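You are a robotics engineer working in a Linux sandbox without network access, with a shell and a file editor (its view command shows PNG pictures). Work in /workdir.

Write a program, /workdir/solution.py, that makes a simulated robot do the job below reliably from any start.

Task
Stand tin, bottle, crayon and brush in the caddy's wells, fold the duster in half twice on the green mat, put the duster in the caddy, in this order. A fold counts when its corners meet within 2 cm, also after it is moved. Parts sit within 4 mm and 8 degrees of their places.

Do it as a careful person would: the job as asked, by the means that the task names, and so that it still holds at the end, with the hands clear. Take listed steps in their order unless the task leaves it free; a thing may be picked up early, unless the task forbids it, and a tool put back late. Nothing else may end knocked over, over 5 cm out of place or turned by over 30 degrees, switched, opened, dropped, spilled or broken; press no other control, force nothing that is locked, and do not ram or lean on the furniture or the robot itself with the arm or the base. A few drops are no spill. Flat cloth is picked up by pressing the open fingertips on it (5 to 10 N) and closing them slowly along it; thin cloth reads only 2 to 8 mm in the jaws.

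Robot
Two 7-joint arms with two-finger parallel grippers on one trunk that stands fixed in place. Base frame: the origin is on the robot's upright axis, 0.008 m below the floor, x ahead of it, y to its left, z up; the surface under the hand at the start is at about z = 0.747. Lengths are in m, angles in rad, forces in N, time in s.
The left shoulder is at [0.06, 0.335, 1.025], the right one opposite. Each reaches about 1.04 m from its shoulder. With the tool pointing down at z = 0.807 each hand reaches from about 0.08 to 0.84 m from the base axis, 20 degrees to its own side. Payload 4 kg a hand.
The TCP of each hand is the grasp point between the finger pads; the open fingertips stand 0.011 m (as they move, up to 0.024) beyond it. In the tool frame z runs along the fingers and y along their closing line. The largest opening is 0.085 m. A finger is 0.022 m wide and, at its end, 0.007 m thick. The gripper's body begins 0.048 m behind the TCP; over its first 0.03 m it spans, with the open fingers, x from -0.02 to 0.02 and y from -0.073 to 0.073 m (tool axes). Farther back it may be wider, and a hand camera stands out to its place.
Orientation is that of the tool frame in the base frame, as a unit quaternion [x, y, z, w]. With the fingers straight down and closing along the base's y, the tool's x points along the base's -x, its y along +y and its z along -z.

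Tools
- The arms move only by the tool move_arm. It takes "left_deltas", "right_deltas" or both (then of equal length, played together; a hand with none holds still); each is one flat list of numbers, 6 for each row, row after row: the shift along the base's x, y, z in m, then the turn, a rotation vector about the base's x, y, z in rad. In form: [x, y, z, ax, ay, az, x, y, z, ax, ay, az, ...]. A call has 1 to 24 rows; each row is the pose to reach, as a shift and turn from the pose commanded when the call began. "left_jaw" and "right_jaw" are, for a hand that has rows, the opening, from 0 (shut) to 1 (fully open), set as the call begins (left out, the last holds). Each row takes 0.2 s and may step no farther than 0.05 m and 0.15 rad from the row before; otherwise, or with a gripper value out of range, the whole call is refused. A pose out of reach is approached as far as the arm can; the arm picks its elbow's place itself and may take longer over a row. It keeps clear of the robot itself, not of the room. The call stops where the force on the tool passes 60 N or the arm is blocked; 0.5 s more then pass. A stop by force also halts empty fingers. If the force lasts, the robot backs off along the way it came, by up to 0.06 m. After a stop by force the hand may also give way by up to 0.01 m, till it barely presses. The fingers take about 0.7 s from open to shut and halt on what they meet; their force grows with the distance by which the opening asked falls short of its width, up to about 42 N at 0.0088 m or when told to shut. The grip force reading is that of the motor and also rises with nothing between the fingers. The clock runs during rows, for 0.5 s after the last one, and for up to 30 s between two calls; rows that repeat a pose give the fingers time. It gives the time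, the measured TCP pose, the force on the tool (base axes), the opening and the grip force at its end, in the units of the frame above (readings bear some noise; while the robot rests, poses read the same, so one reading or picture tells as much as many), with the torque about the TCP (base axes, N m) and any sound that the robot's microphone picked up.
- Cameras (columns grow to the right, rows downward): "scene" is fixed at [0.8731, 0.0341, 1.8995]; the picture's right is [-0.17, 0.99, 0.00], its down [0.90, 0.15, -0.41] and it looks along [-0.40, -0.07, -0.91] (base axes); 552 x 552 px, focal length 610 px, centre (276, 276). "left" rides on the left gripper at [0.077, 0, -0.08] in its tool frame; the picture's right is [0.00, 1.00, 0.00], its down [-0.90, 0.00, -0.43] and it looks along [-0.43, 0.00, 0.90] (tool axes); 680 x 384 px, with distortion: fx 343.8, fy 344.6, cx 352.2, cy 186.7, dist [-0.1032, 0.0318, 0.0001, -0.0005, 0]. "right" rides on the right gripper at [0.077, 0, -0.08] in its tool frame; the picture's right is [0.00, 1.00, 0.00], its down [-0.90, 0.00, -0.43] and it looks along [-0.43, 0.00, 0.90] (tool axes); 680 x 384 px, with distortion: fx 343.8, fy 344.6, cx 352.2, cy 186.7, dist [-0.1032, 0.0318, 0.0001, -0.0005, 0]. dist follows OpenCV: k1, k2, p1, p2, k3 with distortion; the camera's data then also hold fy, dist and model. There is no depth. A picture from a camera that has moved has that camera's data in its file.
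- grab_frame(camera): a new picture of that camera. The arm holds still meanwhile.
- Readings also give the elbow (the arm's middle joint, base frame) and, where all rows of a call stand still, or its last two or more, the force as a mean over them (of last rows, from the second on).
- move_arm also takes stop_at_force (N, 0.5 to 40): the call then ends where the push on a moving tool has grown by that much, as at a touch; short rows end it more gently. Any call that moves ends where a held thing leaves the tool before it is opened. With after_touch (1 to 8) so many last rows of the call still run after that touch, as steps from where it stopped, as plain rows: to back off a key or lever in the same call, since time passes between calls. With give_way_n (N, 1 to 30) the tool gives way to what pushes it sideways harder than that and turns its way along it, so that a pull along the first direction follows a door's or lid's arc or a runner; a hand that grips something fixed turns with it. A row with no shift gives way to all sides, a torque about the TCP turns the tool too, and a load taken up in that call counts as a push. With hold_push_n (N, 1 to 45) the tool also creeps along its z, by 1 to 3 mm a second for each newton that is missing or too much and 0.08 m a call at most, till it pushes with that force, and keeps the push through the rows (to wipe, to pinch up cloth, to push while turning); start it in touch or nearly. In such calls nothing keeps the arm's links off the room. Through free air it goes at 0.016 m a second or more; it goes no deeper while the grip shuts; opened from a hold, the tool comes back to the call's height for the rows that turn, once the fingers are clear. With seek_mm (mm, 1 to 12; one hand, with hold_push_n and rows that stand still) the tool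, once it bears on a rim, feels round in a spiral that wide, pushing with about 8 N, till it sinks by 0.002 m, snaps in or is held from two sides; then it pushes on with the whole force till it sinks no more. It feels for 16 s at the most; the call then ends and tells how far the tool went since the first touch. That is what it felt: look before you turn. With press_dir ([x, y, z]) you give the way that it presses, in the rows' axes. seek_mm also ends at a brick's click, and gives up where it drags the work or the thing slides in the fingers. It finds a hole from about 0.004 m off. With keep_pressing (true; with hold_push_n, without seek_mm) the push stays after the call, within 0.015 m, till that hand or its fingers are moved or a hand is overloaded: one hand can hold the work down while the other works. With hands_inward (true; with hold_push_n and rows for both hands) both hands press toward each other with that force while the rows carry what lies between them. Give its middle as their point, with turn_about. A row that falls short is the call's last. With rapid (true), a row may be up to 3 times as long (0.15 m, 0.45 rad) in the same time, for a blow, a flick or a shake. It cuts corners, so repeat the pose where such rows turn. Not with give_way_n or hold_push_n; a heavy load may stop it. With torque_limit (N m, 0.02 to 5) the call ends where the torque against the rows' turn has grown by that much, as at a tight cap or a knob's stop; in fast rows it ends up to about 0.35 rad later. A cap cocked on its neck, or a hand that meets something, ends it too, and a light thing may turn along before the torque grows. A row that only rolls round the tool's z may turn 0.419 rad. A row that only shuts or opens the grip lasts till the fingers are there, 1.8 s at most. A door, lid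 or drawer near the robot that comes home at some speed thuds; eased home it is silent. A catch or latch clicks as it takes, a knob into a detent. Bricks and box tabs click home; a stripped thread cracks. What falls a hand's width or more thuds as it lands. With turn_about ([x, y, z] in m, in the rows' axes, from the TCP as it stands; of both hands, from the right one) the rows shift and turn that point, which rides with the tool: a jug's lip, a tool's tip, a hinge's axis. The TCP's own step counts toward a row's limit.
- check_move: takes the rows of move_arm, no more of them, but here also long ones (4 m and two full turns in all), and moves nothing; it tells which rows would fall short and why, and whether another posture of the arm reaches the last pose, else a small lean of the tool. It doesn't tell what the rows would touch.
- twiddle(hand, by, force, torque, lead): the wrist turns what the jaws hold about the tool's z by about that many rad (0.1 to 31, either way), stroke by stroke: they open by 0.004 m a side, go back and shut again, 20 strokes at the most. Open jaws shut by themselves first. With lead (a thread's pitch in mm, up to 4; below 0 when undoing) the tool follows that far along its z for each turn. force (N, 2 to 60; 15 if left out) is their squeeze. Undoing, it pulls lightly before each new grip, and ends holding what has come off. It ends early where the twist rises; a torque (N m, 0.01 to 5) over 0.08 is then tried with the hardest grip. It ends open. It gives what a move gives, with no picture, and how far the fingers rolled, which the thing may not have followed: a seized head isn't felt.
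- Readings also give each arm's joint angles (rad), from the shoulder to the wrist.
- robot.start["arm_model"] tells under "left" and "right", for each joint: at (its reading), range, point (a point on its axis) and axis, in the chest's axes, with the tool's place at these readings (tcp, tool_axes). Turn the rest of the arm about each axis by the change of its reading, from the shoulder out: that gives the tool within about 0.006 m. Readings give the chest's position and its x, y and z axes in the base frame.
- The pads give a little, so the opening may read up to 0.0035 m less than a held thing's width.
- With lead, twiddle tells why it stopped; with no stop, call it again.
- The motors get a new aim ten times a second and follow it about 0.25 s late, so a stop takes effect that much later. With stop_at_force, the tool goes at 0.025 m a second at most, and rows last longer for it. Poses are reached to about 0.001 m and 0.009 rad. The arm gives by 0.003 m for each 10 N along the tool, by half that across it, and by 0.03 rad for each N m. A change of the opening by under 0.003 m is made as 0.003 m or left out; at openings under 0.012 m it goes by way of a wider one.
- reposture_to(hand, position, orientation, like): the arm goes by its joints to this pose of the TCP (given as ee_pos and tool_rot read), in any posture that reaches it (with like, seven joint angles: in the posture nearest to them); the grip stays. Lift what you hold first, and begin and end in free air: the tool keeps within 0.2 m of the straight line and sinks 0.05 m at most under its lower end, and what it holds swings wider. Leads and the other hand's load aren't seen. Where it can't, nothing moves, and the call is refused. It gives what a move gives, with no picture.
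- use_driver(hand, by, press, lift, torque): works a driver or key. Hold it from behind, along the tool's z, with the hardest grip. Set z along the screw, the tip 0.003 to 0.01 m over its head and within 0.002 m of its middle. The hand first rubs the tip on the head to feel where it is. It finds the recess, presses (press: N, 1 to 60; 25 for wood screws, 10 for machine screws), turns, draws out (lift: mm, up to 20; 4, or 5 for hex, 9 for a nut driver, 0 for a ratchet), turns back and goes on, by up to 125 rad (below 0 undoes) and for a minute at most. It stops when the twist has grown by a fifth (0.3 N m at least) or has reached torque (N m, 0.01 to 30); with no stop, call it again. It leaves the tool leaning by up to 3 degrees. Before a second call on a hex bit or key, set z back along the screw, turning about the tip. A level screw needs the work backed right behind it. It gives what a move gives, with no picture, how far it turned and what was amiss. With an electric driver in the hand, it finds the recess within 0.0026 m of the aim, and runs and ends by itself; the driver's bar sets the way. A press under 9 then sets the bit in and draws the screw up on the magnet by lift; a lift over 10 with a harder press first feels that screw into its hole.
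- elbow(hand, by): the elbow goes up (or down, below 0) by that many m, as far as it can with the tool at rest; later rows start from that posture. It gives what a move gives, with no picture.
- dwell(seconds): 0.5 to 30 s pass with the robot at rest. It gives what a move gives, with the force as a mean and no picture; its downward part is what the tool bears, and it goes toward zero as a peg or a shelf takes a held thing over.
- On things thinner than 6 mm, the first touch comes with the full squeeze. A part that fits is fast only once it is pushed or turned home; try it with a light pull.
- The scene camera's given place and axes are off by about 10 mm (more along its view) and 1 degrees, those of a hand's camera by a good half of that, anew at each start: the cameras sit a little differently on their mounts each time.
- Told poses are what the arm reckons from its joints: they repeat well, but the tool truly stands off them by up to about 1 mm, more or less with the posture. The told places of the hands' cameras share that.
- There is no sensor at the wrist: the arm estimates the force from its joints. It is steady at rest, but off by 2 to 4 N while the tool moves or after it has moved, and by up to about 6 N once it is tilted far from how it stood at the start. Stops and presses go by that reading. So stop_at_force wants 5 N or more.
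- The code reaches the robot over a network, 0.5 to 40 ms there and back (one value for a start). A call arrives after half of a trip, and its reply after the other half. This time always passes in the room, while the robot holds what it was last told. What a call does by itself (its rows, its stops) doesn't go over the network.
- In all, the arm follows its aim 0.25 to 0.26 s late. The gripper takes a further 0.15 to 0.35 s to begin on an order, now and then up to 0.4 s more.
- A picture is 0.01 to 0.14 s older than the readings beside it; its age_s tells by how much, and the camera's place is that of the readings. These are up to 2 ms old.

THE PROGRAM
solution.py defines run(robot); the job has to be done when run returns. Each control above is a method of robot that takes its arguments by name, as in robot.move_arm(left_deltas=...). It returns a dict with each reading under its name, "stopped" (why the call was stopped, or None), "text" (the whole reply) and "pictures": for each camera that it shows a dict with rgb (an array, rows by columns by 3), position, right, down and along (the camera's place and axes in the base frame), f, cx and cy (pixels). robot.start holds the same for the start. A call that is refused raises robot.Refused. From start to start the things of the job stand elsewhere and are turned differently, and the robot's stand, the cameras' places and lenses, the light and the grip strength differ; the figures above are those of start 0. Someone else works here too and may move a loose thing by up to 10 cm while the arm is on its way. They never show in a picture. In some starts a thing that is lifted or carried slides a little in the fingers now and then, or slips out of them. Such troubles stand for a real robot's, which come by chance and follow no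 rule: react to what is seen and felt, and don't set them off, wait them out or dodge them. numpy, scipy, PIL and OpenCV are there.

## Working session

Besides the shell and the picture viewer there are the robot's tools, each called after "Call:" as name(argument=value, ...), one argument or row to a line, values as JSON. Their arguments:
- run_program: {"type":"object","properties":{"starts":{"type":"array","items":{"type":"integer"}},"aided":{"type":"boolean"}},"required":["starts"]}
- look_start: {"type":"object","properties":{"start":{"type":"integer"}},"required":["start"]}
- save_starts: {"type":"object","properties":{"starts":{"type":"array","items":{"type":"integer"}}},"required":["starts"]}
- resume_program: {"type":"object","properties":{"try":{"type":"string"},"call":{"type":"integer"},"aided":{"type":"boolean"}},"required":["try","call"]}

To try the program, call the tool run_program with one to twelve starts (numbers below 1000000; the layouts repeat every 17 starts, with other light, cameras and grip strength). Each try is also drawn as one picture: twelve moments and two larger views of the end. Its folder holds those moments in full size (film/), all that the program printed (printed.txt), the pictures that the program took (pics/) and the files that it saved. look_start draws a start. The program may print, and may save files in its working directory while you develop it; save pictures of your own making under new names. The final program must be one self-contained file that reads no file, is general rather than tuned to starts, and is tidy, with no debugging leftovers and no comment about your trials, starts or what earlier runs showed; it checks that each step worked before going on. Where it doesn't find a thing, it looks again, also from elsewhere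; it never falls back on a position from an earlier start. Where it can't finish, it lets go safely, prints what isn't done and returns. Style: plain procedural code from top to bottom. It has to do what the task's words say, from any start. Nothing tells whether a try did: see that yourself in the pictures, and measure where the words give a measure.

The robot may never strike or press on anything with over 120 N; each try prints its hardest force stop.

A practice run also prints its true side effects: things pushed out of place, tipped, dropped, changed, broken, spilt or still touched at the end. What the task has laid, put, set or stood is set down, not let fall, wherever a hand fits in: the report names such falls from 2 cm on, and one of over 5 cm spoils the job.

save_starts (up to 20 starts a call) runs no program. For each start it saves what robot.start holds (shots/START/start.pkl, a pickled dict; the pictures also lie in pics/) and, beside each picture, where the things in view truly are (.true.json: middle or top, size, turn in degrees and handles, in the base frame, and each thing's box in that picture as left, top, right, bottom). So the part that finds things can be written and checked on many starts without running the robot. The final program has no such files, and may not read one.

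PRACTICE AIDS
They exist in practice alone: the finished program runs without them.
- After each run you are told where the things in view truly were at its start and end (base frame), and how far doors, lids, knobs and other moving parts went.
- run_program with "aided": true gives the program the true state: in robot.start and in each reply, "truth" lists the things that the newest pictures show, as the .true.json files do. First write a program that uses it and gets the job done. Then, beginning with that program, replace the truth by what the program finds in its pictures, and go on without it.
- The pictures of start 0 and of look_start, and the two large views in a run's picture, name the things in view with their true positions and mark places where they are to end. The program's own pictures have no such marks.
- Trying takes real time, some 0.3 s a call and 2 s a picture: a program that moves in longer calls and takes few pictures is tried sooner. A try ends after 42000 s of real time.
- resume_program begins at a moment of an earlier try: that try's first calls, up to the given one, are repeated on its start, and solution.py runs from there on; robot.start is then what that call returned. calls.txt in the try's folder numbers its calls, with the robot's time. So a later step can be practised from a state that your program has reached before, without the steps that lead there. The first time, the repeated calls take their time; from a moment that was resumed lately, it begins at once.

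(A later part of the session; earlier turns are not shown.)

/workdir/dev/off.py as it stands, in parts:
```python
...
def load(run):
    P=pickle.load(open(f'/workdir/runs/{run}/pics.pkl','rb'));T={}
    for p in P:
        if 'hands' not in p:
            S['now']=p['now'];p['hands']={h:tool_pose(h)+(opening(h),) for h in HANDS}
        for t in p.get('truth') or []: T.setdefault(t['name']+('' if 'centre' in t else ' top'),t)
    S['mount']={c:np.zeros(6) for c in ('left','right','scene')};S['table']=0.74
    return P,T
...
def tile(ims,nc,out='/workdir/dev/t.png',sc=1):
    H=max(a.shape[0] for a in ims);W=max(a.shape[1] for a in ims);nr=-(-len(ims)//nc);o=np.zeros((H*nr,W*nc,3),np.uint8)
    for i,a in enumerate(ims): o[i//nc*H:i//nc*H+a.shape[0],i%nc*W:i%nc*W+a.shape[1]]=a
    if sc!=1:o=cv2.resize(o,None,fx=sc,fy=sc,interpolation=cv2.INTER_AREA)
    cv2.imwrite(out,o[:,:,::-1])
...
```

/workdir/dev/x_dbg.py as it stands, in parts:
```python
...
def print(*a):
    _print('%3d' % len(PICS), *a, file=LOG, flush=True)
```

```bash
cd /workdir/dev; cat c_things.py; cat x_dbg.py z_run.py off.py mk.sh last.sh
```

```text
# ---------------------------------------------------------------- finding the four things

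def facing(thing, eye, points):
    """Which of these points on the thing it doesn't itself hide from the eye (all in its own axes)."""
    heights, radii, _ = zip(*thing["profile"])
    path = points[:, None] + unit(eye - points)[:, None] * np.arange(0.0015, 0.06, 0.002)[:, None]
    out = np.linalg.norm(np.maximum(np.abs(path[..., :2]) - thing["core"], 0), axis=-1)
    inside = (out < np.interp(path[..., 2], heights, radii) - 0.0002) & (path[..., 2] > 0.0002) & (path[..., 2] < heights[-1] - 0.0002)
    return ~inside.any(1)


def shape(thing):
    """The thing's rings, one for each profile row, and points spread over its coloured bands."""
    if "rings" not in thing:
        rows = thing["profile"]
        thing["rings"] = [outline(*thing["core"], radius, height, 0.003) for height, radius, _ in rows]
        thing["paint"] = {}
        for (z0, r0, colour), (z1, r1, _) in zip(rows, rows[1:]):
            for part in (0.3, 0.7):
                thing["paint"].setdefault(colour, []).extend(outline(*thing["core"], r0 + part * (r1 - r0), z0 + part * (z1 - z0), 0.006)[0])
        for part in (0.35, 0.75):
            thing["paint"].setdefault(rows[-1][2], []).extend(thing["rings"][-1][0][::2] * [part, part, 1])
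        thing["paint"] = {colour: np.array(points) for colour, points in thing["paint"].items() if colour}
    return thing["rings"], thing["paint"]


def body(thing, pose):
    """Points all over the thing in this pose (foot, axes)."""
    return pose[0] + np.vstack([ring[::3] for ring, _ in shape(thing)[0]]) @ pose[1].T


def middle_of(thing, pose):
    return pose[0] + pose[1][:, 2] * thing["profile"][-1][0] / 2


def thing_edges(thing, eye):
    """Points and tangents of the edges that show from the eye, in the thing's own axes."""
    rows, rings = thing["profile"], shape(thing)[0]
    points, tangents = [], []
    for i, (ring, along) in enumerate(rings):
        outside = np.cross(along, UP)
        sides = [-UP if j < 0 else UP if j == len(rows) - 1 else
                 outside * (rows[j + 1][0] - rows[j][0]) - UP * (rows[j + 1][1] - rows[j][1]) for j in (i - 1, i)]
        below, above = [((eye - ring) * side).sum(1) > 0 for side in sides]
        shows = (below | above) if i > 0 and rows[i][2] != rows[i - 1][2] else (below != above)
        points += list(ring[shows])
        tangents += list(along[shows])
    for (z0, r0, _), (z1, r1, _) in zip(rows, rows[1:]):
        cosine = (r0 + (r1 - r0) / (z1 - z0) * (eye[2] - z0)) / np.hypot(*eye[:2])
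        if abs(cosine) < 0.9 and not any(thing["core"]):
            for angle in bearing(eye) + np.arccos(cosine) * np.array([-1, 1]):
                low, high = r0 * heading(angle) + z0 * UP, r1 * heading(angle) + z1 * UP
                for part in np.arange(0.0015, z1 - z0, 0.003) / (z1 - z0):
                    points.append(low + part * (high - low))
                    tangents.append(unit(high - low))
    keep = facing(thing, eye, np.array(points))
    return np.array(points)[keep], np.array(tangents)[keep]


def contrast_image(view):
    if "lab" not in view:
        view["lab"] = cv2.cvtColor(view["rgb"].astype(np.float32) / 255, cv2.COLOR_RGB2Lab)
    return view["lab"]


def likeness(view, thing, feet, axes):
    """How much the picture looks like the thing with its foot at each of these nearby places, and how much of it is in view."""
    middle = feet.mean(0)
    eye = (camera_pose(view)[0] - middle) @ axes
    centre = axes[:, 2] * thing["profile"][-1][0] / 2
    shifts = (project(view, feet + centre) - project(view, middle + centre))[:, None]
    points, tangents = thing_edges(thing, eye)
    pixels, normals = picture_normals(view, middle + points[::2] @ axes.T, tangents[::2] @ axes.T)
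    across = normals * max(2.0, 0.002 * view["f"] / np.linalg.norm(eye))
    seen = sample(unhidden(view), pixels + shifts)
    steps = np.linalg.norm(sample(contrast_image(view), pixels + shifts + across) - sample(contrast_image(view), pixels + shifts - across), axis=-1)
    score = ((np.minimum(steps / 22, 1) * seen).sum(1) / np.maximum(seen.sum(1), 5)) ** 2
    rim = project(view, middle + points @ axes.T)
    for colour, points in shape(thing)[1].items():
        pixels = project(view, middle + points @ axes.T)
        pixels = pixels[facing(thing, eye, points) & (np.linalg.norm(pixels[:, None] - rim, axis=-1).min(1) > 1.6)]
        if len(pixels) > 2:
            pixels = pixels + shifts
            hits = sample(colours(view)[colour] * unhidden(view), pixels).sum(1)
            score = score * (0.1 + 0.9 * (hits + 1) / (sample(unhidden(view), pixels).sum(1) + 2)) ** 0.6
    return score, seen.mean(1)


def fit_thing(view, thing, pose, loose, frame=np.eye(3), reaches=(7, 4, 2.5, 2.5)):
    """Fit a pose (foot, axes) to the thing's edges; `loose` is how far it may shift along and turn about the frame's axes.

    Gives the pose and the share of the edges in view that were found."""
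    centre = middle_of(thing, pose)

    def moved(values):
        spin = turn(frame @ (values * loose)[3:])
        return centre + frame @ (values * loose)[:3] + spin @ (pose[0] - centre), spin @ pose[1]

    def misfit(values):
        foot, axes = moved(values)
        return np.r_[((project(view, foot + points[good] @ axes.T) - found[good]) * normals[good]).sum(1), np.tile(values, 4) * 0.3]

    values = np.zeros(6)
    for reach in reaches:
        foot, axes = moved(values)
        points, tangents = thing_edges(thing, (camera_pose(view)[0] - foot) @ axes)
        pixels, normals = picture_normals(view, foot + points @ axes.T, tangents @ axes.T)
        found, size = find_edges(contrast_image(view), pixels, normals, reach)
        seen = sample(unhidden(view), pixels) > 0.99
        good = seen & (size > 4)
        if good.sum() < 10:
            return pose, 0.0
        values = least_squares(misfit, values, loss="cauchy", f_scale=reach / 4, max_nfev=15).x
    return moved(values), (np.abs(misfit(values)[:good.sum()]) < 1.5).sum() / max(seen.sum(), len(points) / 3)


def attitudes(thing, fallen):
    """The ways in which the thing can stand, or else rest after a fall, with the height of its foot's middle."""
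    upright = [turn([0, 0, yaw]) for yaw in (np.arange(10) * np.pi / 10 if any(thing["core"]) else [0])]
    lying = [turn([0, 0, yaw]) @ turn([np.pi / 2, 0, 0]) for yaw in np.arange(20) * np.pi / 10]
    choices = lying + [axes @ turn([np.pi, 0, 0]) for axes in upright if thing["profile"][-1][0] < 0.04] if fallen else upright
    return [(axes, -body(thing, (np.zeros(3), axes))[:, 2].min()) for axes in choices]


def ground(points):
    """The height over the mat of what a thing would rest on at these places."""
    inner = local(S["caddy"], points)
    on_caddy = (np.abs(inner[..., :2]) < CADDY_HALF).all(-1)
    return np.where((np.abs((inner - TRAY)[..., :2]) < TRAY_HALF).all(-1), TRAY_FLOOR, on_caddy * CADDY_TOP)


def search_thing(views, thing, centres, fallen=False):
    """The likeliest poses of the thing within 4 cm of these places, best first, as (score, pose)."""
    found = []
    for centre in centres:
        showing = [view for view in views if sample(unhidden(view), project(view, level_grid(centre, 0.041, 0.04, 0.02))).max() > 0]
        for axes, height in attitudes(thing, fallen) if showing else []:
            middles = level_grid(centre, 0.041, 0.0035, height).reshape(-1, 3)
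            feet = middles + ground(middles)[:, None] * UP - middle_of(thing, (0, axes)) * [1, 1, 0]
            scores, seen = np.array([likeness(view, thing, feet, axes) for view in showing]).transpose(1, 0, 2)
            score = (scores * seen ** 3).sum(0) / np.maximum((seen ** 3).sum(0), 0.7)
            score *= (np.abs(local(S["mat"], feet)[:, :2]) < MAT_HALF + 0.005).all(1)
            found.append((score.max(), (feet[score.argmax()], axes)))
    return sorted(found, key=lambda each: -each[0])


def mat_places():
    """Places that cover the part of the mat which the arms reach."""
    return placed(S["mat"], [[x, y, 0] for x in np.arange(-0.30, 0.2, 0.08) for y in np.arange(-0.4, 0.41, 0.08)])


def rate_thing(view, thing, pose):
    """The pose fitted where the thing rests, and how well it then agrees with the picture (0 to 1)."""
    pose, share = fit_thing(view, thing, pose, np.array([0.01, 0.01, 0, 0, 0, 0.3]))
    return share ** 3 * likeness(view, thing, pose[0][None], pose[1])[0][0] ** 0.5, pose


def spot_thing(view, thing, near, fallen=False):
    """The pose of the thing where it rests near this place in a close picture, or None."""
    fits = [rate_thing(view, thing, pose) for _, pose in search_thing([view], thing, [near], fallen)[:4]]
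    rating, pose = max(fits, key=lambda fit: fit[0], default=(0, None))
    print('   spot', round(rating, 2), fallen, None if pose is None else pose[0].round(4))  # DBG
    return pose if rating > 0.28 else None


def likely_places(views, thing, fallen):
    """Where on the mat the thing seems to be in these pictures, likeliest first."""
    rated = [max((rate_thing(view, thing, pose) for view in views), key=lambda fit: fit[0]) + (score,)
             for score, pose in search_thing(views, thing, mat_places(), fallen)[:10] if score > 0.05]
    poses = []
    for _, pose, _ in sorted(rated, key=lambda each: -each[0] * each[2] ** 0.5):
        if all(np.linalg.norm(middle_of(thing, pose) - middle_of(thing, other)) > 0.03 for other in poses):
            poses.append(pose)
    return poses[:3]


import pickle, time, sys
PICS = []
NAMES = {'tin': 'wax tin', 'bottle': 'oil bottle', 'crayon': 'filler crayon', 'brush': 'buffing brush'}
np.set_printoptions(suppress=True, linewidth=200)
def keep(view, reply):
    f = sys._getframe(2); tags = []
    while f is not None and len(tags) < 3: tags.append(f.f_code.co_name); f = f.f_back
    PICS.append(dict(view, truth=reply.get('truth'), tag='<'.join(tags), t=S['now']['time'], S={k: (dict(v) if isinstance(v, dict) else v) for k, v in S.items() if k not in ('robot', 'now', 'truth')}))
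    for t in reply.get('truth') or []:
        S.setdefault('truth', {})[t['name'] + ('' if 'centre' in t else ' top')] = t
def tr(name, key=None):
    t = S.get('truth', {}).get(NAMES.get(name, name))
    if t is None: return np.nan if key else ''
    return np.array(t[key]) if key else ' '.join(str(t[k]) for k in ('centre', 'yaw', 'tilt', 'own_corners', 'lies_open') if k in t)
def save():
    pickle.dump(PICS, open('pics.pkl', 'wb'))
def say(tag, h):
    n = S['now']
    extra = [l for l in n['text'].split('\n') if not l.startswith(('left_', 'right_', 'time', 'chest', 'left joints', 'right joints'))]
    print(tag, n['time'], h, n[h + '_ee_pos'], 'F', n[h + '_ft_force'], 'w', n[h + '_gripper_width'], 'gf', n[h + '_gripper_force'], 'q', np.round(n[h + '_joint angles'], 1).tolist(), [e[:150] for e in extra] or '')
_print = print
LOG = open('log.txt', 'w')
def print(*a):
    _print('%3d' % len(PICS), *a, file=LOG, flush=True)


def run(robot):
    S.clear()
    S.update(robot=robot, now=robot.start, table=TABLE_GUESS, poses={},
             mount={camera: np.zeros(6) for camera in HANDS + ("scene",)})
    try:
        learn_bench()
        for name in THINGS:
            stand_thing(name)
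        park("right"); look("scene")
    except RuntimeError as e:
        print('FAILED', e); _print('FAILED', e)
    finally:
        save()
import pickle,glob,time,sys,os
for f in sorted(glob.glob('/workdir/dev/[a-h]_*.py')): exec(compile(open(f).read(),f,'exec'))
np.set_printoptions(precision=4,suppress=True,linewidth=170)
NAMES={'tin':'wax tin','bottle':'oil bottle','crayon':'filler crayon','brush':'buffing brush'}
def load(run):
    P=pickle.load(open(f'/workdir/runs/{run}/pics.pkl','rb'));T={}
    for p in P:
        if 'hands' not in p:
            S['now']=p['now'];p['hands']={h:tool_pose(h)+(opening(h),) for h in HANDS}
        for t in p.get('truth') or []: T.setdefault(t['name']+('' if 'centre' in t else ' top'),t)
    S['mount']={c:np.zeros(6) for c in ('left','right','scene')};S['table']=0.74
    return P,T
def dots(a,px,c=(0,255,255),k=1):
    for u,v in np.reshape(px,(-1,2)): cv2.circle(a,(int(round((u+.5)*k-.5)),int(round((v+.5)*k-.5))),1,c,-1)
def tile(ims,nc,out='/workdir/dev/t.png',sc=1):
    H=max(a.shape[0] for a in ims);W=max(a.shape[1] for a in ims);nr=-(-len(ims)//nc);o=np.zeros((H*nr,W*nc,3),np.uint8)
    for i,a in enumerate(ims): o[i//nc*H:i//nc*H+a.shape[0],i%nc*W:i%nc*W+a.shape[1]]=a
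    if sc!=1:o=cv2.resize(o,None,fx=sc,fy=sc,interpolation=cv2.INTER_AREA)
    cv2.imwrite(out,o[:,:,::-1])
def tr(*a): return np.nan
#!/bin/bash
cd /workdir; cat dev/[a-h]_*.py dev/x_dbg.py ${1:-dev/z_run.py} > solution.py; python3 -m py_compile solution.py; date
#!/bin/bash
# tile the pictures of the last run: last.sh ncols scale [skip]
R=$(ls -d runs/* | tail -1); python3 dev/tile.py dev/t.png $1 $2 $(ls $R/pics/*.png | grep -E "${4:-.}" | tail -n ${3:-100})
```

```bash
cd /workdir/dev; cat d_stand.py; cat ../runs/009_start14/log.txt | cut -c1-220 | tail -40
```

```text
# ---------------------------------------------------------------- getting to know the bench

def look_from(hand, target, distance, aside=0.0, lean=0.0):
    """A picture of the target, with the camera turned `aside` from the arm's own direction."""
    travel(hand, *viewpoint(hand, target, distance, bearing(target - SHOULDER[hand]) + aside, lean), JAW)
    return look(hand)


def survey(hand, round_=0):
    """Pictures from high up that together show the mat; each round looks from other places."""
    park(other_hand(hand))
    places = placed(S["mat"], [[-0.14 + 0.07 * (round_ % 2), y, 0] for y in (0.15, -0.12)])
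    return [look_from(hand, place, 0.46, S["mat"][2] - bearing(place - SHOULDER[hand]) + 0.4 * round_, 0.3) for place in places]


def locate_caddy(views):
    """Find the caddy in these pictures or in new ones, and then in one from right above it."""
    for round_ in range(3):
        rough = rough_caddy(views)
        for _ in range(2):
            if rough is not None:
                view = look_from("right", at_height(rough, CADDY_TOP), 0.38, 0.5 * round_, 0.3)
                frame = find_caddy(view)
                if frame is not None:
                    S["caddy"] = frame
                    return view
                rough = rough_caddy([view])
        views = survey("right", round_)
    raise RuntimeError("the caddy was not found")


def learn_bench():
    """Find mat, caddy and things, and work out how the cameras sit on the hands."""
    move(jaws={hand: JAW for hand in HANDS}, wait=2,
         **{hand: [(np.array([0.56, -0.23 * SENSE[hand], 1.16]), tool_axes(0, 0.45))] for hand in HANDS})
    overview = [look(hand) for hand in HANDS]
    S["mat"] = find_mat(overview)
    if S["mat"] is None:
        S["mat"] = find_mat(overview + [look("scene")])
    if S["mat"] is None:
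        raise RuntimeError("the green mat was not found")
    for round_ in range(3):
        park("left")
        views = [locate_caddy(overview)]
        views += [look_from("right", placed(S["caddy"], [0, y, CADDY_TOP]), 0.25, aside + 0.2 * round_)
                  for y, aside in ((0.09, -1.6), (-0.03, -0.2), (0.09, 1.1), (0.05, 2.3))]
        park("right")
        views += [look_from("left", at_height(S["caddy"], CADDY_TOP), 0.33, aside + 0.2 * round_) for aside in (1.3, 0, -1.6)]
        frame = calibrate(views, S["caddy"])
        if frame is not None:
            break
        S["mount"] = {camera: np.zeros(6) for camera in S["mount"]}
        S["table"] = TABLE_GUESS
    else:
        raise RuntimeError("the cameras could not be checked against the caddy")
    S["caddy"] = frame
    S["mat"] = find_mat(overview)
    print('cal', S["caddy"].round(4), round(S["table"], 4), S["mat"].round(3), tr('caddy'))  # DBG
    views = overview + survey("right")
    for name, thing in THINGS.items():
        S["poses"][name] = next(iter(likely_places(views[1:], thing, False)), None)
    note_duster(views)


def note_duster(views):
    """Remember where the duster lies, so that the fingers keep off it."""
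    grid = level_grid(S["mat"], 0.55, 0.004, 0.008)
    on_mat = (np.abs(local(S["mat"], grid)[..., :2]) < MAT_HALF).all(-1)
    patch = largest_patch(ndimage.binary_opening((colour_map(views, "yellow", grid)[0] > 0.7) & on_mat, np.ones((2, 2))))
    heights = np.minimum(ndimage.distance_transform_edt(patch) * 0.006, 0.05)
    S["heap"] = (grid + heights[..., None] * UP)[::2, ::2][patch[::2, ::2]]


# ---------------------------------------------------------------- standing the things in their wells

def well_place(name, height):
    return placed(S["caddy"], [THINGS[name]["well"], WELL_ROW, height])


def obstacles(name):
    """Points on the other things, the caddy's rim and the duster."""
    points = [body(THINGS[other], pose) for other, pose in S["poses"].items() if other != name and pose is not None]
    return np.vstack(points + [placed(S["caddy"], outline(*CADDY_HALF, 0, z, 0.008)[0]) for z in (0.01, CADDY_TOP - 0.002)] + [S["heap"]])


def clearance(place, axes, width, points):
    """How far the gripper and its camera stay from these points."""
    tip, inner = tip_reach(width), width / 2
    own = (points - place) @ axes
    own[:, 1] = np.abs(own[:, 1])
    boxes = np.array([[[-0.011, inner - 0.008, tip - 0.016], [0.011, inner + 0.010, tip]],
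                      [[-0.012, inner - 0.008, tip - 0.036], [0.012, inner + 0.018, tip - 0.016]],
                      [[-0.02, 0.0, -0.08], [0.02, max(inner + 0.034, 0.062), tip - 0.05]],
                      [[-0.02, inner, tip - 0.05], [0.02, inner + 0.034, tip - 0.036]],
                      [[-0.047, 0.0, -0.3], [0.047, 0.064, -0.07]],
                      [[0.04, 0.0, -0.18], [0.11, 0.04, -0.068]]])[:, :, None]
    return np.linalg.norm(np.maximum(np.maximum(boxes[:, 0] - own, own - boxes[:, 1]), 0), axis=-1).min()


def grips(thing, pose, lean):
    """The tool poses with this lean that hold the thing by two opposite sides, as (place, axes, width)."""
    top, radius = thing["profile"][-1][0], max(row[1] for row in thing["profile"])
    upright = abs(pose[1][2, 2]) > 0.7
    if any(thing["core"]):
        yaws = bearing(pose[1][:, 0]) + np.pi / 2 * np.array([0, 1, 2, 3] if upright else [1, 3])
    else:
        yaws = np.arange(24) * np.pi / 12 if upright else bearing(pose[1][:, 2]) + np.array([0, np.pi])
    for yaw in yaws:
        axes = tool_axes(yaw, lean)
        width = 2 * (radius + np.abs(axes[:, 1] @ pose[1])[:2] @ thing["core"])
        dip = 0.011 * abs(np.sin(lean))
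        if top > 0.04:
            spot, beyond = pose[0] + 0.039 * pose[1][:, 2], 0.010
        else:
            spot, beyond = pose[0] + (top - 0.008 + dip * upright) * pose[1][:, 2], 0.0045
        lowest = body(thing, pose)[:, 2].min() + 0.0015
        spot[2] += max(0, lowest - (spot[2] - beyond * np.cos(lean) - dip))
        yield spot + (beyond - tip_reach(width)) * axes[:, 2], axes, width


def merit(hand, place, axes, width, points):
    """How good a tool pose is for taking or leaving a thing; below 0 it can't be used."""
    if not (in_reach(hand, place, axes) and in_reach(hand, place + 0.09 * UP, axes)):
        return -1.0
    room = min(clearance(place - back * axes[:, 2], axes, width, points) for back in (0, 0.02, 0.05))
    twist = abs(wrap(split_turn(axes)[0] - bearing(place - SHOULDER[hand])))
    return 1 + min(room, 0.012) / 0.004 - 0.03 * twist ** 2 - 0.6 * (twist > 2.4)


def plan_carry(hand, name, pose, goal, tips=(0.0,), yaws=np.arange(24) * np.pi / 12):
    """The best way to take the thing and leave its lowest middle at the goal, tipped by one of `tips`.

    Gives (merit, tool pose that takes it, width, tool pose that leaves it), or None."""
    thing, points, best = THINGS[name], obstacles(name), None
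    for tip in tips:
        for lean in ((0, 0.15, 0.3, 0.45, 0.6) if tip == 0 else (-0.4, -0.55)):
            for place, axes, width in grips(thing, pose, lean):
                taking = merit(hand, place, axes, width + 0.02, points) - abs(lean)
                tipped = turn(tip * axes[:, 1])
                if taking < 0 or best and taking + 4 < best[0] or tip and (tipped @ pose[1])[2, 2] < pose[1][2, 2] + 0.9:
                    continue
                for yaw in yaws:
                    spin = turn([0, 0, yaw - bearing((tipped @ pose[1])[:, 0])]) @ tipped
                    hanging = (body(thing, pose) - place) @ spin.T
                    end = goal - np.r_[(spin @ (middle_of(thing, pose) - place))[:2], hanging[:, 2].min()]
                    leaving = merit(hand, end, spin @ axes, width + 0.012, points[points[:, 2] > goal[2] + 0.014])
                    if leaving > 0 and (best is None or taking + leaving > best[0]):
                        best = (taking + leaving, (place, axes), width, (end, spin @ axes))
    return best


def free_places(name, near):
    """Places on the mat in both hands' reach with room round them, the nearest first."""
    places = level_grid([0.48, 0.0], 0.2, 0.04, 0).reshape(-1, 3)
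    places = places[(np.abs(local(S["mat"], places)[:, :2]) < MAT_HALF - 0.06).all(1) & (ground(places) == 0)]
    room = np.linalg.norm((places[:, None] - obstacles(name))[..., :2], axis=-1).min(1)
    return places[np.argsort(0.1 * np.linalg.norm(places - near, axis=1) - np.minimum(room, 0.10))]


def plan_step(name, pose):
    """The next carry that brings the thing nearer to standing in its well, as (hand, plan, whether it ends in the well)."""
    thing = THINGS[name]
    if pose[1][2, 2] > 0.7:
        yaws = S["caddy"][2] + np.pi / 2 + (np.array([0, np.pi]) if any(thing["core"]) else np.arange(24) * np.pi / 12)
        for hand in HANDS[::-1]:
            plan = plan_carry(hand, name, pose, well_place(name, WELL_FLOOR), yaws=yaws)
            if plan:
                return hand, plan, True
    goals = free_places(name, pose[0])[:2]
    for tip in (np.pi / 2, 0.0):
        yaws = np.arange(24) * np.pi / 12 if tip else np.arange(-2, 3) * 0.25 - np.pi / 2
        plans = [(hand, plan_carry(hand, name, pose, goal, (tip,), yaws), False) for hand in HANDS for goal in goals]
        if any(each[1] for each in plans):
            return max((each for each in plans if each[1]), key=lambda each: each[1][0])
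    raise RuntimeError(f"the {name} is out of reach")


def look_at_thing(name, near, aside=-1.1):
    hand = "right" if np.linalg.norm((near - SHOULDER["right"])[:2]) < 0.85 else "left"
    park(other_hand(hand))
    return look_from(hand, at_height(near, 0.03), 0.22, aside)


def locate_thing(name):
    """The thing's pose from a close look; where it is not as last seen, search the whole mat for it."""
    thing, last = THINGS[name], S["poses"][name]
    if last is not None:
        view = look_at_thing(name, middle_of(thing, last))
        pose = spot_thing(view, thing, middle_of(thing, last)) or spot_thing(view, thing, middle_of(thing, last), True)
        if pose:
            return pose
    for round_ in range(3):
        views = survey(HANDS[round_ != 1], round_)
        note_duster(views)
        for fallen in (False, True):
            for guess in likely_places(views, thing, fallen):
                near = middle_of(thing, guess)
                view = look_at_thing(name, near, (-1.1, 1.1, 0.0)[round_])
                pose = spot_thing(view, thing, near) or spot_thing(view, thing, near, True)
                if pose:
                    return pose
    raise RuntimeError(f"the {name} was not found")


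def take_thing(hand, name, grip, width):
    """Close the fingers on the thing, unless it is no longer where it was seen."""
    thing, (place, axes) = THINGS[name], grip
    clear = body(thing, S["poses"][name])[:, 2].max() + 0.04 - place[2]
    if not travel(hand, place - clear / -axes[2, 2] * axes[:, 2], axes, width + 0.02):
        return False
    for final in (False, True):
        rating, pose = rate_thing(look(hand), thing, S["poses"][name])
        off = pose[0] - S["poses"][name][0]
        print('   take', round(rating, 2), (off * 1000).round(1), (1000 * (middle_of(thing, pose) - tr(name, 'centre'))).round(1))  # DBG
        if rating < 0.15 or np.linalg.norm(off) > 0.005:
            return False
        S["poses"][name], place = pose, place + off
        if not final and not go(hand, place, axes, speed=0.025, stop_at_force=10, wait=1):
            return False
    set_jaw(hand, width - 0.007)
    return abs(opening(hand) - width) < 0.004


def in_hand(hand, held):
    """The pose of a thing that lies at `held` in the tool's frame."""
    place, axes = tool_pose(hand)
    return place + axes @ held[0], axes @ held[1]


def in_tool(hand, pose):
    place, axes = tool_pose(hand)
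    return (pose[0] - place) @ axes, axes.T @ pose[1]


def seen_in_hand(view, hand, thing, held):
    """Where the thing shows in the fingers, which let it slide along them and turn between them; None if it doesn't."""
    pose, axes = in_hand(hand, held), tool_pose(hand)[1]
    loose = np.array([0.004, 0.0005, 0.004, 0.005, 0.06, 0.02])
    fits = [fit_thing(view, thing, pose, loose, axes)]
    if fits[0][1] < 0.8:
        slides = np.array([[x, 0, z] for x in np.arange(-0.014, 0.015, 0.002) for z in np.arange(-0.008, 0.019, 0.002)]) @ axes.T
        for angle in np.arange(-0.48, 0.5, 0.12):
            spin, middle = turn(angle * axes[:, 1]), middle_of(thing, pose)
            feet = middle + spin @ (pose[0] - middle) + slides
            guess = feet[likeness(view, thing, feet, spin @ pose[1])[0].argmax()], spin @ pose[1]
            fits.append(fit_thing(view, thing, guess, loose, axes))
    pose, share = max(fits, key=lambda fit: fit[1] + 0.05 * (fit is fits[0]))
    print('   in hand', round(share, 2), len(fits), (1000 * (in_tool(hand, pose)[0] - held[0])).round(1), np.degrees(Rotation.from_matrix(in_tool(hand, pose)[1] @ held[1].T).as_rotvec()).round(1))  # DBG
    return in_tool(hand, pose) if share > 0.5 else None


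def lower_thing(hand, held, height):
    """Lower the held thing till it bears, and give the height of its foot then."""
    shift(hand, (S["table"] + height - 0.004 - in_hand(hand, held)[0][2]) * UP, speed=0.012, stop_at_force=6)
    return in_hand(hand, held)[0][2] - S["table"]


def insert_thing(hand, name, held, width, first_sight):
    """Line the held thing up with its well and lower it in. Tells whether it went down to the well's floor."""
    thing = THINGS[name]
    for attempt in range(4):
        view = look(hand)
        frame, share = fit_caddy(view, S["caddy"], 8)
        print('   caddy', round(share, 2), (1000 * (frame - S["caddy"])).round(1))  # DBG
        sight = seen_in_hand(view, hand, thing, held)
        if share < 0.4 or abs(opening(hand) - width) > 0.004:
            return False
        S["caddy"] = frame
        if sight and (first_sight is None or np.linalg.norm(body(thing, sight) - body(thing, first_sight), axis=1).max() > 0.0012):
            held = first_sight = sight
        foot, axes = in_hand(hand, held)
        print('   held err', (1000 * (middle_of(thing, (foot, axes)) - tr(name, 'centre'))).round(1), 'tilt', np.degrees(np.arccos(min(1, axes[2, 2]))).round(1), tr(name, 'tilt'))  # DBG
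        spin = turn(np.cross(axes[:, 2], UP))
        if any(thing["core"]):
            spin = turn([0, 0, wrap(frame[2] + np.pi / 2 - bearing((spin @ axes)[:, 0]), np.pi)]) @ spin
        axes = spin @ tool_pose(hand)[1]
        settle(hand, well_place(name, CADDY_TOP + 0.003) - axes @ held[0], axes)
        height = lower_thing(hand, held, WELL_FLOOR)
        print('   lowered', round(height, 4))  # DBG
        if height > WELL_FLOOR + 0.005 and attempt > 0:
            shift(hand, 0.0, wait=5, hold_push_n=6, seek_mm=3 + attempt, press_dir=[0, 0, -1])
            height = in_hand(hand, held)[0][2] - S["table"]
            say('   seek %.4f' % height, hand)  # DBG
        if height < WELL_FLOOR + 0.005:
            return True
        shift(hand, (CADDY_TOP + 0.006 - height) * UP, speed=0.05, wait=1)
    return False


def carry_thing(hand, name, held, end, above):
    """Carry the held thing to `above` over the tool pose `end`, no higher than what is in the way asks for."""
    begin, points = tool_pose(hand), obstacles(name)
    way = np.linspace(begin[0], end[0], 30)
    near = points[np.linalg.norm((points[:, None] - way)[..., :2], axis=-1).min(1) < 0.055]
    hanging = -min((body(THINGS[name], held) @ axes.T)[:, 2].min() for axes in (begin[1], end[1]))
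    height = max(near[:, 2].max(initial=S["table"]) + 0.018 + hanging, begin[0][2] + 0.02, end[0][2] + above + 0.008)
    height = max(height, points[np.linalg.norm((points[:, None] - way)[..., :2], axis=-1).min(1) < 0.13][:, 2].max(initial=0) - 0.015)
    legs = [(np.r_[begin[0][:2], height], begin[1]), (np.r_[end[0][:2], height], end[1])]
    return move(speed=0.12, wait=1, **{hand: legs})


def let_go(hand, width):
    """Open the fingers a little and draw them back."""
    set_jaw(hand, width + 0.012, wait=3)
    shift(hand, -0.055 * tool_pose(hand)[1][:, 2] + 0.01 * UP, speed=0.1)


def check_caddy(target):
    """A close picture of this place on the caddy (in its own frame), which is looked for anew if it has moved."""
    park("left")
    for _ in range(3):
        view = look_from("right", placed(S["caddy"], target), 0.26, -0.6)
        frame, share = fit_caddy(view, S["caddy"], 14)
        if share > 0.55:
            S["caddy"] = frame
            return view
        locate_caddy([view])
    raise RuntimeError("the caddy was lost from sight")


def is_seated(view, name):
    """Whether the picture shows the thing standing on the floor of its well."""
    thing, home = THINGS[name], (well_place(name, WELL_FLOOR), turn([0, 0, S["caddy"][2] + np.pi / 2]))
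    pose, share = fit_thing(view, thing, home, np.array([0.001, 0.001, 0.003, 0.02, 0.02, 0.02]), reaches=(4, 2.5, 2.5))
    score = likeness(view, thing, pose[0][None], pose[1])[0][0]
    print('   seated?', name, round(share, 2), round(score, 2), (1000 * (pose[0] - home[0])).round(1), tr(name))  # DBG
    seated = share > 0.6 and score > 0.15 and np.linalg.norm(pose[0] - home[0]) < 0.004 and pose[1][2, 2] > np.cos(0.14)
    if seated:
        S["poses"][name] = pose
    return seated


def stand_thing(name):
    """Stand one thing in its well; one that has fallen is first stood up on the mat."""
    thing = THINGS[name]
    for _ in range(10):
        pose = S["poses"][name] = locate_thing(name)
        hand, (_, grip, width, end), to_well = plan_step(name, pose)
        print(name, S["now"]["time"], hand, to_well, 'merit', round(_, 2), 'lean', np.linalg.norm(split_turn(grip[1])[1]).round(2), 'yaws', round(split_turn(grip[1])[0], 2), round(split_turn(end[1])[0], 2))  # DBG
        park(other_hand(hand))
        if not take_thing(hand, name, grip, width):
            let_go(hand, width + 0.008)
            continue
        grip, held = tool_pose(hand), in_tool(hand, S["poses"][name])
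        held = (held[0] - middle_of(thing, held) * [0, 1, 0], held[1])
        sight = seen_in_hand(look(hand), hand, thing, held)
        arrived = carry_thing(hand, name, held, end, CADDY_TOP - WELL_FLOOR + 0.01)
        done = arrived and to_well and insert_thing(hand, name, held, width, sight)
        if not done and opening(hand) > width - 0.005:
            if to_well or not arrived:
                spare = free_places(name, grip[0])[0] - np.r_[middle_of(thing, pose)[:2], body(thing, pose)[:, 2].min()]
                end = (grip[0] + spare, grip[1])
                carry_thing(hand, name, held, end, 0.015)
            go(hand, end[0] + 0.02 * UP, end[1], speed=0.08)
            shift(hand, -0.026 * UP, speed=0.012, stop_at_force=6)
        S["poses"][name] = in_hand(hand, held)
        let_go(hand, width)
        if to_well and is_seated(check_caddy([thing["well"] / 2, WELL_ROW - 0.02, CADDY_TOP]), name):
            return
    raise RuntimeError(f"the {name} would not go into its well")
118    spot 0.04 True [ 0.6211 -0.1315  0.7682]
119    spot 0.01 False [ 0.6316 -0.1818  0.759 ]
119    spot 0.01 True [ 0.6285 -0.1377  0.7682]
122    spot 0.37 False [0.4755 0.1076 0.733 ]
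122 crayon 542.8 right True merit 7.85 lean 0.15 yaws 1.05 0.08
123    take 0.17 [-0.8  0.2  0. ] [ 0.7 -1.1 -3. ]
124    take 0.11 [0.  0.1 0. ] [ 0.7 -1.1 -3. ]
125    spot 0.22 False [0.4747 0.1079 0.733 ]
125    spot 0.03 True [0.464  0.1032 0.7422]
128    spot 0.21 False [0.4748 0.1079 0.733 ]
128    spot 0.02 True [0.4646 0.1027 0.7422]
129    spot 0.01 False [ 0.6247 -0.1778  0.759 ]
129    spot 0.01 True [ 0.6186 -0.2005  0.7682]
130    spot 0.0 False [ 0.5828 -0.4101  0.738 ]
130    spot 0.02 True [ 0.5608 -0.407   0.7472]
131    spot 0.01 False [ 0.6269 -0.1768  0.759 ]
131    spot 0.05 True [ 0.6193 -0.1331  0.7682]
132    spot 0.01 False [ 0.6303 -0.1807  0.759 ]
132    spot 0.01 True [ 0.6283 -0.1378  0.7682]
135    spot 0.32 False [0.4757 0.1074 0.733 ]
135 crayon 602.1 right True merit 7.84 lean 0.15 yaws 1.31 0.08
136    take 0.29 [-0.4  0.1  0. ] [ 1.3 -1.6 -3. ]
137    take 0.1 [-0.2  0.7  0. ] [ 1.1 -0.9 -3. ]
138    spot 0.21 False [0.4748 0.1082 0.733 ]
138    spot 0.02 True [0.4651 0.1033 0.7422]
141    spot 0.22 False [0.4746 0.1083 0.733 ]
141    spot 0.03 True [0.4646 0.1029 0.7422]
142    spot 0.01 False [ 0.6251 -0.1795  0.759 ]
142    spot 0.03 True [ 0.6068 -0.1984  0.7682]
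143    spot 0.02 False [0.5709 0.1783 0.733 ]
143    spot 0.01 True [0.5619 0.1789 0.7422]
144    spot 0.01 False [ 0.6224 -0.1957  0.759 ]
144    spot 0.01 True [ 0.6121 -0.1374  0.7682]
145    spot 0.01 False [ 0.6299 -0.1804  0.759 ]
145    spot 0.02 True [ 0.6276 -0.1375  0.7682]
148    spot 0.32 False [0.4753 0.1076 0.733 ]
148 crayon 663.9 right True merit 7.84 lean 0.15 yaws 1.31 0.08
149    take 0.24 [-0.3  0.1  0. ] [ 1.  -1.3 -3. ]
150    take 0.1 [0.2 0.2 0. ] [ 1.2 -1.1 -3. ]
150 FAILED the crayon would not go into its well
```

```bash
cd /workdir; cat runs/009_start14/log.txt | cut -c1-220 | head -42; cat > dev/t5.py <<'E'
exec(open('/workdir/dev/off.py').read())
P,T=load('009_start14')
for k,v in T.items(): print(k,{a:b for a,b in v.items() if a in('centre','tilt','yaw','size')})
ims=[P[i]['rgb'] for i in (147,148,149,137)]
tile(ims,2)
E
python3 dev/t5.py
```

```text
 10 cal [ 0.6922 -0.2905  6.0984] 0.733 [ 0.658  0.005 -0.057] [0.692, -0.29, 0.748] -11.0 0
 13    spot 0.72 False [ 0.4883 -0.1496  0.733 ]
 13 tin 71.4 right True merit 8.0 lean 0.0 yaws 0.52 0.39
 14    take 0.75 [-0.1  0.6  0. ] [ 0.3 -0.  -2.6]
 15    take 0.56 [ 0.2 -0.2  0. ] [ 0.4 -0.3 -2.6]
 16    in hand 0.89 1 [ 0.   0.2 -0.3] [-0.1 -0.3  0. ]
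 17    caddy 0.74 [ 0.   0.1 -1.7]
 17    in hand 0.92 1 [ 0.2  0.2 -0.6] [-0.  -0.1  0. ]
 17    held err [ 0.5 -0.  -2.4] tilt 0.5 0
 17    lowered 0.0119
 18    seated? tin 0.85 0.26 [-2.4  0.8 -0.8] [0.634, -0.164, 0.762] -156.0 0
 19    spot 0.69 False [ 0.6492 -0.0706  0.733 ]
 19 bottle 95.7 right True merit 8.0 lean 0.0 yaws 0.52 0.37
 20    take 0.72 [-0.5 -0.1  0. ] [-0.3 -0.7 -3.2]
 21    take 0.3 [-0.2 -0.2  0. ] [-0.5 -0.8 -3.2]
 22    in hand 0.87 1 [-0.4  0.3  1.2] [ 0.1  1.5 -0. ]
 23    caddy 0.64 [-1.1  0.4 -0.6]
 23    in hand 0.84 1 [-0.8  0.1  2.9] [ 0.  2. -0.]
 23    held err [-3.3 -2.1 -6. ] tilt 1.6 0
 23    lowered 0.0356
 24    caddy 0.7 [ 0.1 -0.   0. ]
 24    in hand 0.72 10 [-1.7  0.3 20. ] [-0.1 -0.2 -0.1]
 24    held err [ 0.1 -0.2 -1.6] tilt 0.1 0
 24   !stop 115.5 right [0.6989, -0.1741, 0.8326] F [-0.5, -0.5, 0.9] w 0.0272 gf 0.0 q [0.0, 1.1, -0.7, 0.8, 0.6, 1.4, -0.1] ['stopped in row 3 (right hand): the held thing left the tool; the commanded pose is now the m
 24    lowered 0.0167
 25    seated? bottle 0.9 0.5 [-1.4  1.4 -2. ] [0.696, -0.174, 0.787] -167.0 0
 26    spot 0.19 False [0.4749 0.108  0.733 ]
 26    spot 0.03 True [0.4642 0.1029 0.7422]
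 29    spot 0.23 False [0.4747 0.1086 0.733 ]
 29    spot 0.03 True [0.4642 0.103  0.7422]
 30    spot 0.01 False [ 0.6251 -0.1783  0.759 ]
 30    spot 0.04 True [ 0.6184 -0.1367  0.7682]
 31    spot 0.01 False [ 0.6326 -0.18    0.759 ]
 31    spot 0.01 True [ 0.6151 -0.1997  0.7682]
 32    spot 0.06 False [ 0.6226 -0.193   0.759 ]
 32    spot 0.0 True [ 0.6352 -0.1339  0.7682]
 33    spot 0.01 False [ 0.6311 -0.1817  0.759 ]
 33    spot 0.02 True [ 0.629  -0.138   0.7682]
 34    spot 0.0 False [ 0.618  -0.1895  0.759 ]
 34    spot 0.02 True [ 0.6293 -0.1348  0.7682]
 37    spot 0.3 False [0.4755 0.1076 0.733 ]
 37 crayon 177.6 right True merit 7.84 lean 0.15 yaws 1.31 0.08
caddy {'centre': [0.692, -0.29, 0.748], 'size': [0.228, 0.294, 0.026], 'yaw': -11.0, 'tilt': 0}
wax tin {'centre': [0.488, -0.149, 0.75], 'size': [0.048, 0.048, 0.029], 'yaw': -149.0, 'tilt': 0}
oil bottle {'centre': [0.649, -0.07, 0.775], 'size': [0.034, 0.034, 0.079], 'yaw': -156.0, 'tilt': 0}
filler crayon {'centre': [0.474, 0.109, 0.769], 'size': [0.018, 0.018, 0.066], 'yaw': 91.0, 'tilt': 4}
buffing brush {'centre': [0.451, 0.057, 0.752], 'size': [0.05, 0.024, 0.033], 'yaw': -105.0, 'tilt': 0}
duster {'centre': [0.573, 0.192, 0.755]}
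green mat top {'size': [0.84, 0.676], 'yaw': 87.0}
caddy top {'size': [0.216, 0.216], 'yaw': 169.0}
cherry insert {'centre': [0.403, 0.656, 0.772], 'size': [0.115, 0.004, 0.069], 'yaw': -93.0, 'tilt': 0}
scrap tray {'centre': [0.468, 0.509, 0.746], 'size': [0.095, 0.15, 0.022], 'yaw': -93.0, 'tilt': 0}
short divider {'centre': [0.561, -0.503, 0.751], 'size': [0.006, 0.124, 0.025], 'yaw': -93.0, 'tilt': 0}
drawer side {'centre': [0.556, -0.588, 0.763], 'size': [0.01, 0.146, 0.05], 'yaw': -93.0, 'tilt': 0}
drawer pull {'centre': [0.356, -0.581, 0.756], 'size': [0.016, 0.02, 0.042], 'yaw': -93.0, 'tilt': 0}
long divider {'centre': [0.433, -0.551, 0.751], 'size': [0.192, 0.006, 0.025], 'yaw': -93.0, 'tilt': 0}
drawer end {'centre': [0.323, -0.79, 0.763], 'size': [0.196, 0.01, 0.05], 'yaw': -93.0, 'tilt': 0}
drawer face {'centre': [0.387, -0.794, 0.76], 'size': [0.226, 0.016, 0.05], 'yaw': -93.0, 'tilt': 0}
shelf unit {'centre': [0.64, 0.634, 0.783], 'size': [0.144, 0.08, 0.096], 'yaw': -93.0, 'tilt': 0}
```

View /workdir/dev/t.png

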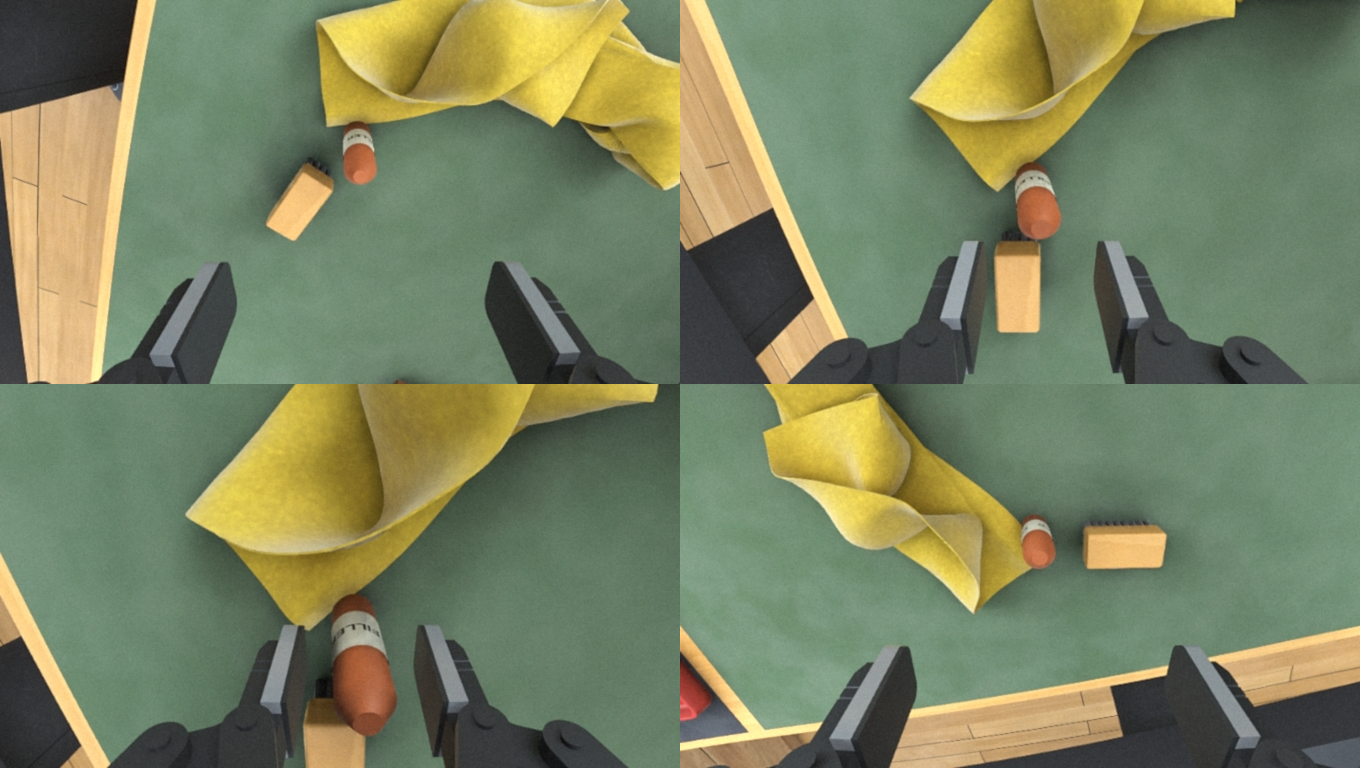

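```bash
cd /workdir; cat runs/009_start11/log.txt | cut -c1-200 | head -40; head -c 1500 runs/009_start11/calls.txt; python3 -c "
import pickle
s=pickle.load(open('shots/0/start.pkl','rb'));m=s['arm_model']
for j in m['right']['joints'] if 'joints' in m['right'] else m['right'].items(): print(j)
"
```

```text
 10 cal [ 0.7384 -0.2353  5.0357] 0.7473 [0.702 0.046 0.161] [0.739, -0.237, 0.756] -71.0 0
 13    spot 0.77 False [0.4209 0.0651 0.7473]
 13 tin 71.8 right True merit 7.7 lean 0.3 yaws 0.79 0.32
 14    take 0.64 [-0.8 -1.   0. ] [-1.   0.1  3.7]
 15    take 0.75 [-0.6 -0.   0. ] [-1.6  0.1  3.7]
 16    in hand 0.99 1 [ 1.  -0.1 -0.4] [0.1 0.1 0.3]
 17    caddy 0.79 [-0.2 -0.7 -0.3]
 17    in hand 0.97 1 [-0.2 -0.3  3.3] [0.  0.4 0. ]
 17    held err [-0.6  0.2  5.2] tilt 0.7 1
 17    lowered 0.0129
 18    seated? tin 0.88 0.32 [-0.5  0.8  1.3] [0.821, -0.124, 0.77] -26.0 0
 19    spot 0.76 False [ 0.4297 -0.0508  0.7473]
 19 bottle 97.6 right True merit 7.54 lean 0.45 yaws 0.79 -0.42
 20    take 0.87 [-0.8 -2.3  0. ] [-1.1 -1.2  3.1]
 21    take 0.67 [-0.3  0.1  0. ] [-1.4 -1.1  3.1]
 22    in hand 0.93 1 [-0.3  0.2  1. ] [0.  0.3 0.3]
 23    caddy 0.83 [-0.8  0.5 -0.3]
 23    in hand 0.93 1 [-1.   0.4  1.8] [0.  0.4 0.4]
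 23    held err [-1.9  1.9  4.6] tilt 0.5 0
 23    lowered 0.0128
 24    seated? bottle 0.9 0.53 [ 0.4  0.4 -1.5] [0.842, -0.183, 0.795] 0.0 0
 25    spot 0.92 False [ 0.4765 -0.1659  0.7473]
 25 crayon 128.6 right True merit 6.17 lean 0.6 yaws 0.26 0.89
 26    take 0.66 [-2.9 -2.   0. ] [-3.5  0.2  4.3]
 27    take 0.93 [ 0.3 -0.1  0. ] [-3.2  0.1  4.3]
 28    in hand 1.0 1 [-0.4 -0.1  0.7] [0.1 0.1 0.6]
 29    caddy 0.63 [-1.  -1.7  0.2]
 29    in hand 0.97 1 [ 0.3  0.1 -0.3] [ 0.  -0.1  0.5]
 29    held err [-1.9 -1.5  5. ] tilt 0.1 0
 29    lowered 0.0128
 29   !short [ 0.799 -0.233  0.935] 161.2 right [0.8042, -0.2385, 0.9254] F [0.9, -1.4, -1.4] w 0.0853 gf 0.0 q [0.4, 1.2, 1.6, 0.7, 1.6, -1.6, -3.1] ['right hand out of reach, approached as far as th
 30    seated? crayon 0.96 0.48 [-0.2  0.6 -1.9] [0.858, -0.233, 0.788] 52.0 0
 31    spot 0.94 False [ 0.5907 -0.0147  0.7473]
 31 brush 182.1 right True merit 5.72 lean 0.6 yaws -1.0 0.32
 31   !short [0.576 0.007 0.884] 192.7 right [0.5765, 0.0052, 0.8851] F [0.9, 3.8, 0.4] w 0.0443 gf 0.2 q [1.2, 1.6, 2.2, 1.0, 1.7, -1.9, -3.1] ['right hand out of reach, approached as far as the arm 
 32    take 0.0 [0. 0. 0.] [-51.3  21.3   3.3]
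 32   !short [ 0.587 -0.012  0.905] 222.3 right [0.5841, -0.0068, 0.9028] F [0.1, 1.8, -2.6] w 0.0853 gf 0.1 q [1.0, 1.4, 1.9, 1.0, 1.7, -1.9, -3.1] ['right hand out of reach, approached as far as the
 33    spot 0.04 False [ 0.6318 -0.021   0.7473]
 33    spot 0.0 True [ 0.6322 -0.0209  0.7793]
 33   !short [0.54  0.105 1.103] 249.9 right [0.5399, 0.1029, 1.0993] F [1.6, -0.2, 0.1] w 0.0853 gf 0.1 q [1.2, 1.1, 2.0, 0.9, 1.6, -1.9, -3.1] ['right hand out of reach, approached as far as the arm
1 5.4 s move_arm
2 6.7 s move_arm
3 6.7 s grab_frame
4 6.8 s grab_frame
5 9.6 s move_arm
6 11.3 s move_arm
7 11.3 s grab_frame
8 14.6 s move_arm
9 14.6 s grab_frame
10 17.8 s move_arm
11 17.8 s grab_frame
12 20.7 s move_arm
13 20.8 s grab_frame
14 23.3 s move_arm
15 23.3 s grab_frame
16 27.9 s move_arm
17 32.8 s move_arm
18 32.8 s grab_frame
19 35.5 s move_arm
20 35.6 s grab_frame
21 38.7 s move_arm
22 38.8 s grab_frame
23 46.3 s move_arm
24 50.2 s move_arm
25 50.2 s grab_frame
26 52.1 s move_arm
27 52.1 s grab_frame
28 71.8 s move_arm
29 71.8 s grab_frame
30 74.8 s move_arm
31 75.9 s move_arm
32 76.0 s grab_frame
33 78.0 s move_arm
34 78.0 s grab_frame
35 80.2 s move_arm
36 80.2 s grab_frame
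37 85.4 s move_arm
38 85.5 s grab_frame
39 86.8 s move_arm
40 89.4 s move_arm
41 91.1 s move_arm
42 92.5 s move_arm
43 93.2 s move_arm
44 95.1 s move_arm
45 95.2 s grab_frame
46 97.6 s move_arm
47 97.6 s grab_frame
48 101.0 s move_arm
49 102.0 s move_arm
50 102.0 s grab_frame
51 105.8 s move_arm
52 105.8 s grab_frame
53 107.8 s move_arm
54 107.8 s grab_frame
55 113.2 s move_arm
56 113.2 s grab_frame
57 114.6 s move_arm
58 115.7 s move_arm
59 116.8 s move_arm
60 119.2 s move_arm
61 121.3 s move_arm
62 122.7 s move_arm
63 123.5 s move_arm
64 125.6 s move_arm
65 125.6 s grab_frame
66 128.6 s move_arm
67 128.7 s grab_frame
68 133.5 s move_arm
69 134.4 s move_arm
70 134.4 s grab_frame
71 138.0 s move_arm
72 138.1 s grab_frame
73 140.1 s move_arm
74 140.1 s grab_frame
75 146.1 s move_arm
76 14('at', [-0.37629, 0.54175, -1.07652, 1.35699, 0.47141, 1.51146, 2.47784])
('range', [[-3.05433, 3.05433], [-2.19911, 2.19911], [-3.05433, 3.05433], [0.03491, 2.53073], [-3.05433, 3.05433], [-2.04204, 2.04204], [-3.05433, 3.05433]])
('point', [[0.06, -0.33, -0.1284], [0.058, -0.335, 0.0], [0.1566, -0.3808, 0.1803], [0.2541, -0.4161, 0.3634], [0.4148, -0.2835, 0.3544], [0.4981, -0.2183, 0.3483], [0.4982, -0.2179, 0.1809]])
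('axis', [[0.0, 0.0, 1.0], [0.3674, 0.9301, 0.0], [-0.4795, 0.1895, -0.8568], [-0.5272, 0.7183, 0.4539], [-0.7873, -0.614, 0.0572], [-0.6149, 0.7886, 0.0005], [-0.0014, -0.0017, 1.0]])
('slides', [False, False, False, False, False, False, False])
('tcp', [0.4984, -0.2177, 0.0388])
('tool_axes', [[-1.0, 0.0014, -0.0014], [0.0014, 1.0, 0.0018], [0.0014, 0.0017, -1.0]])
```

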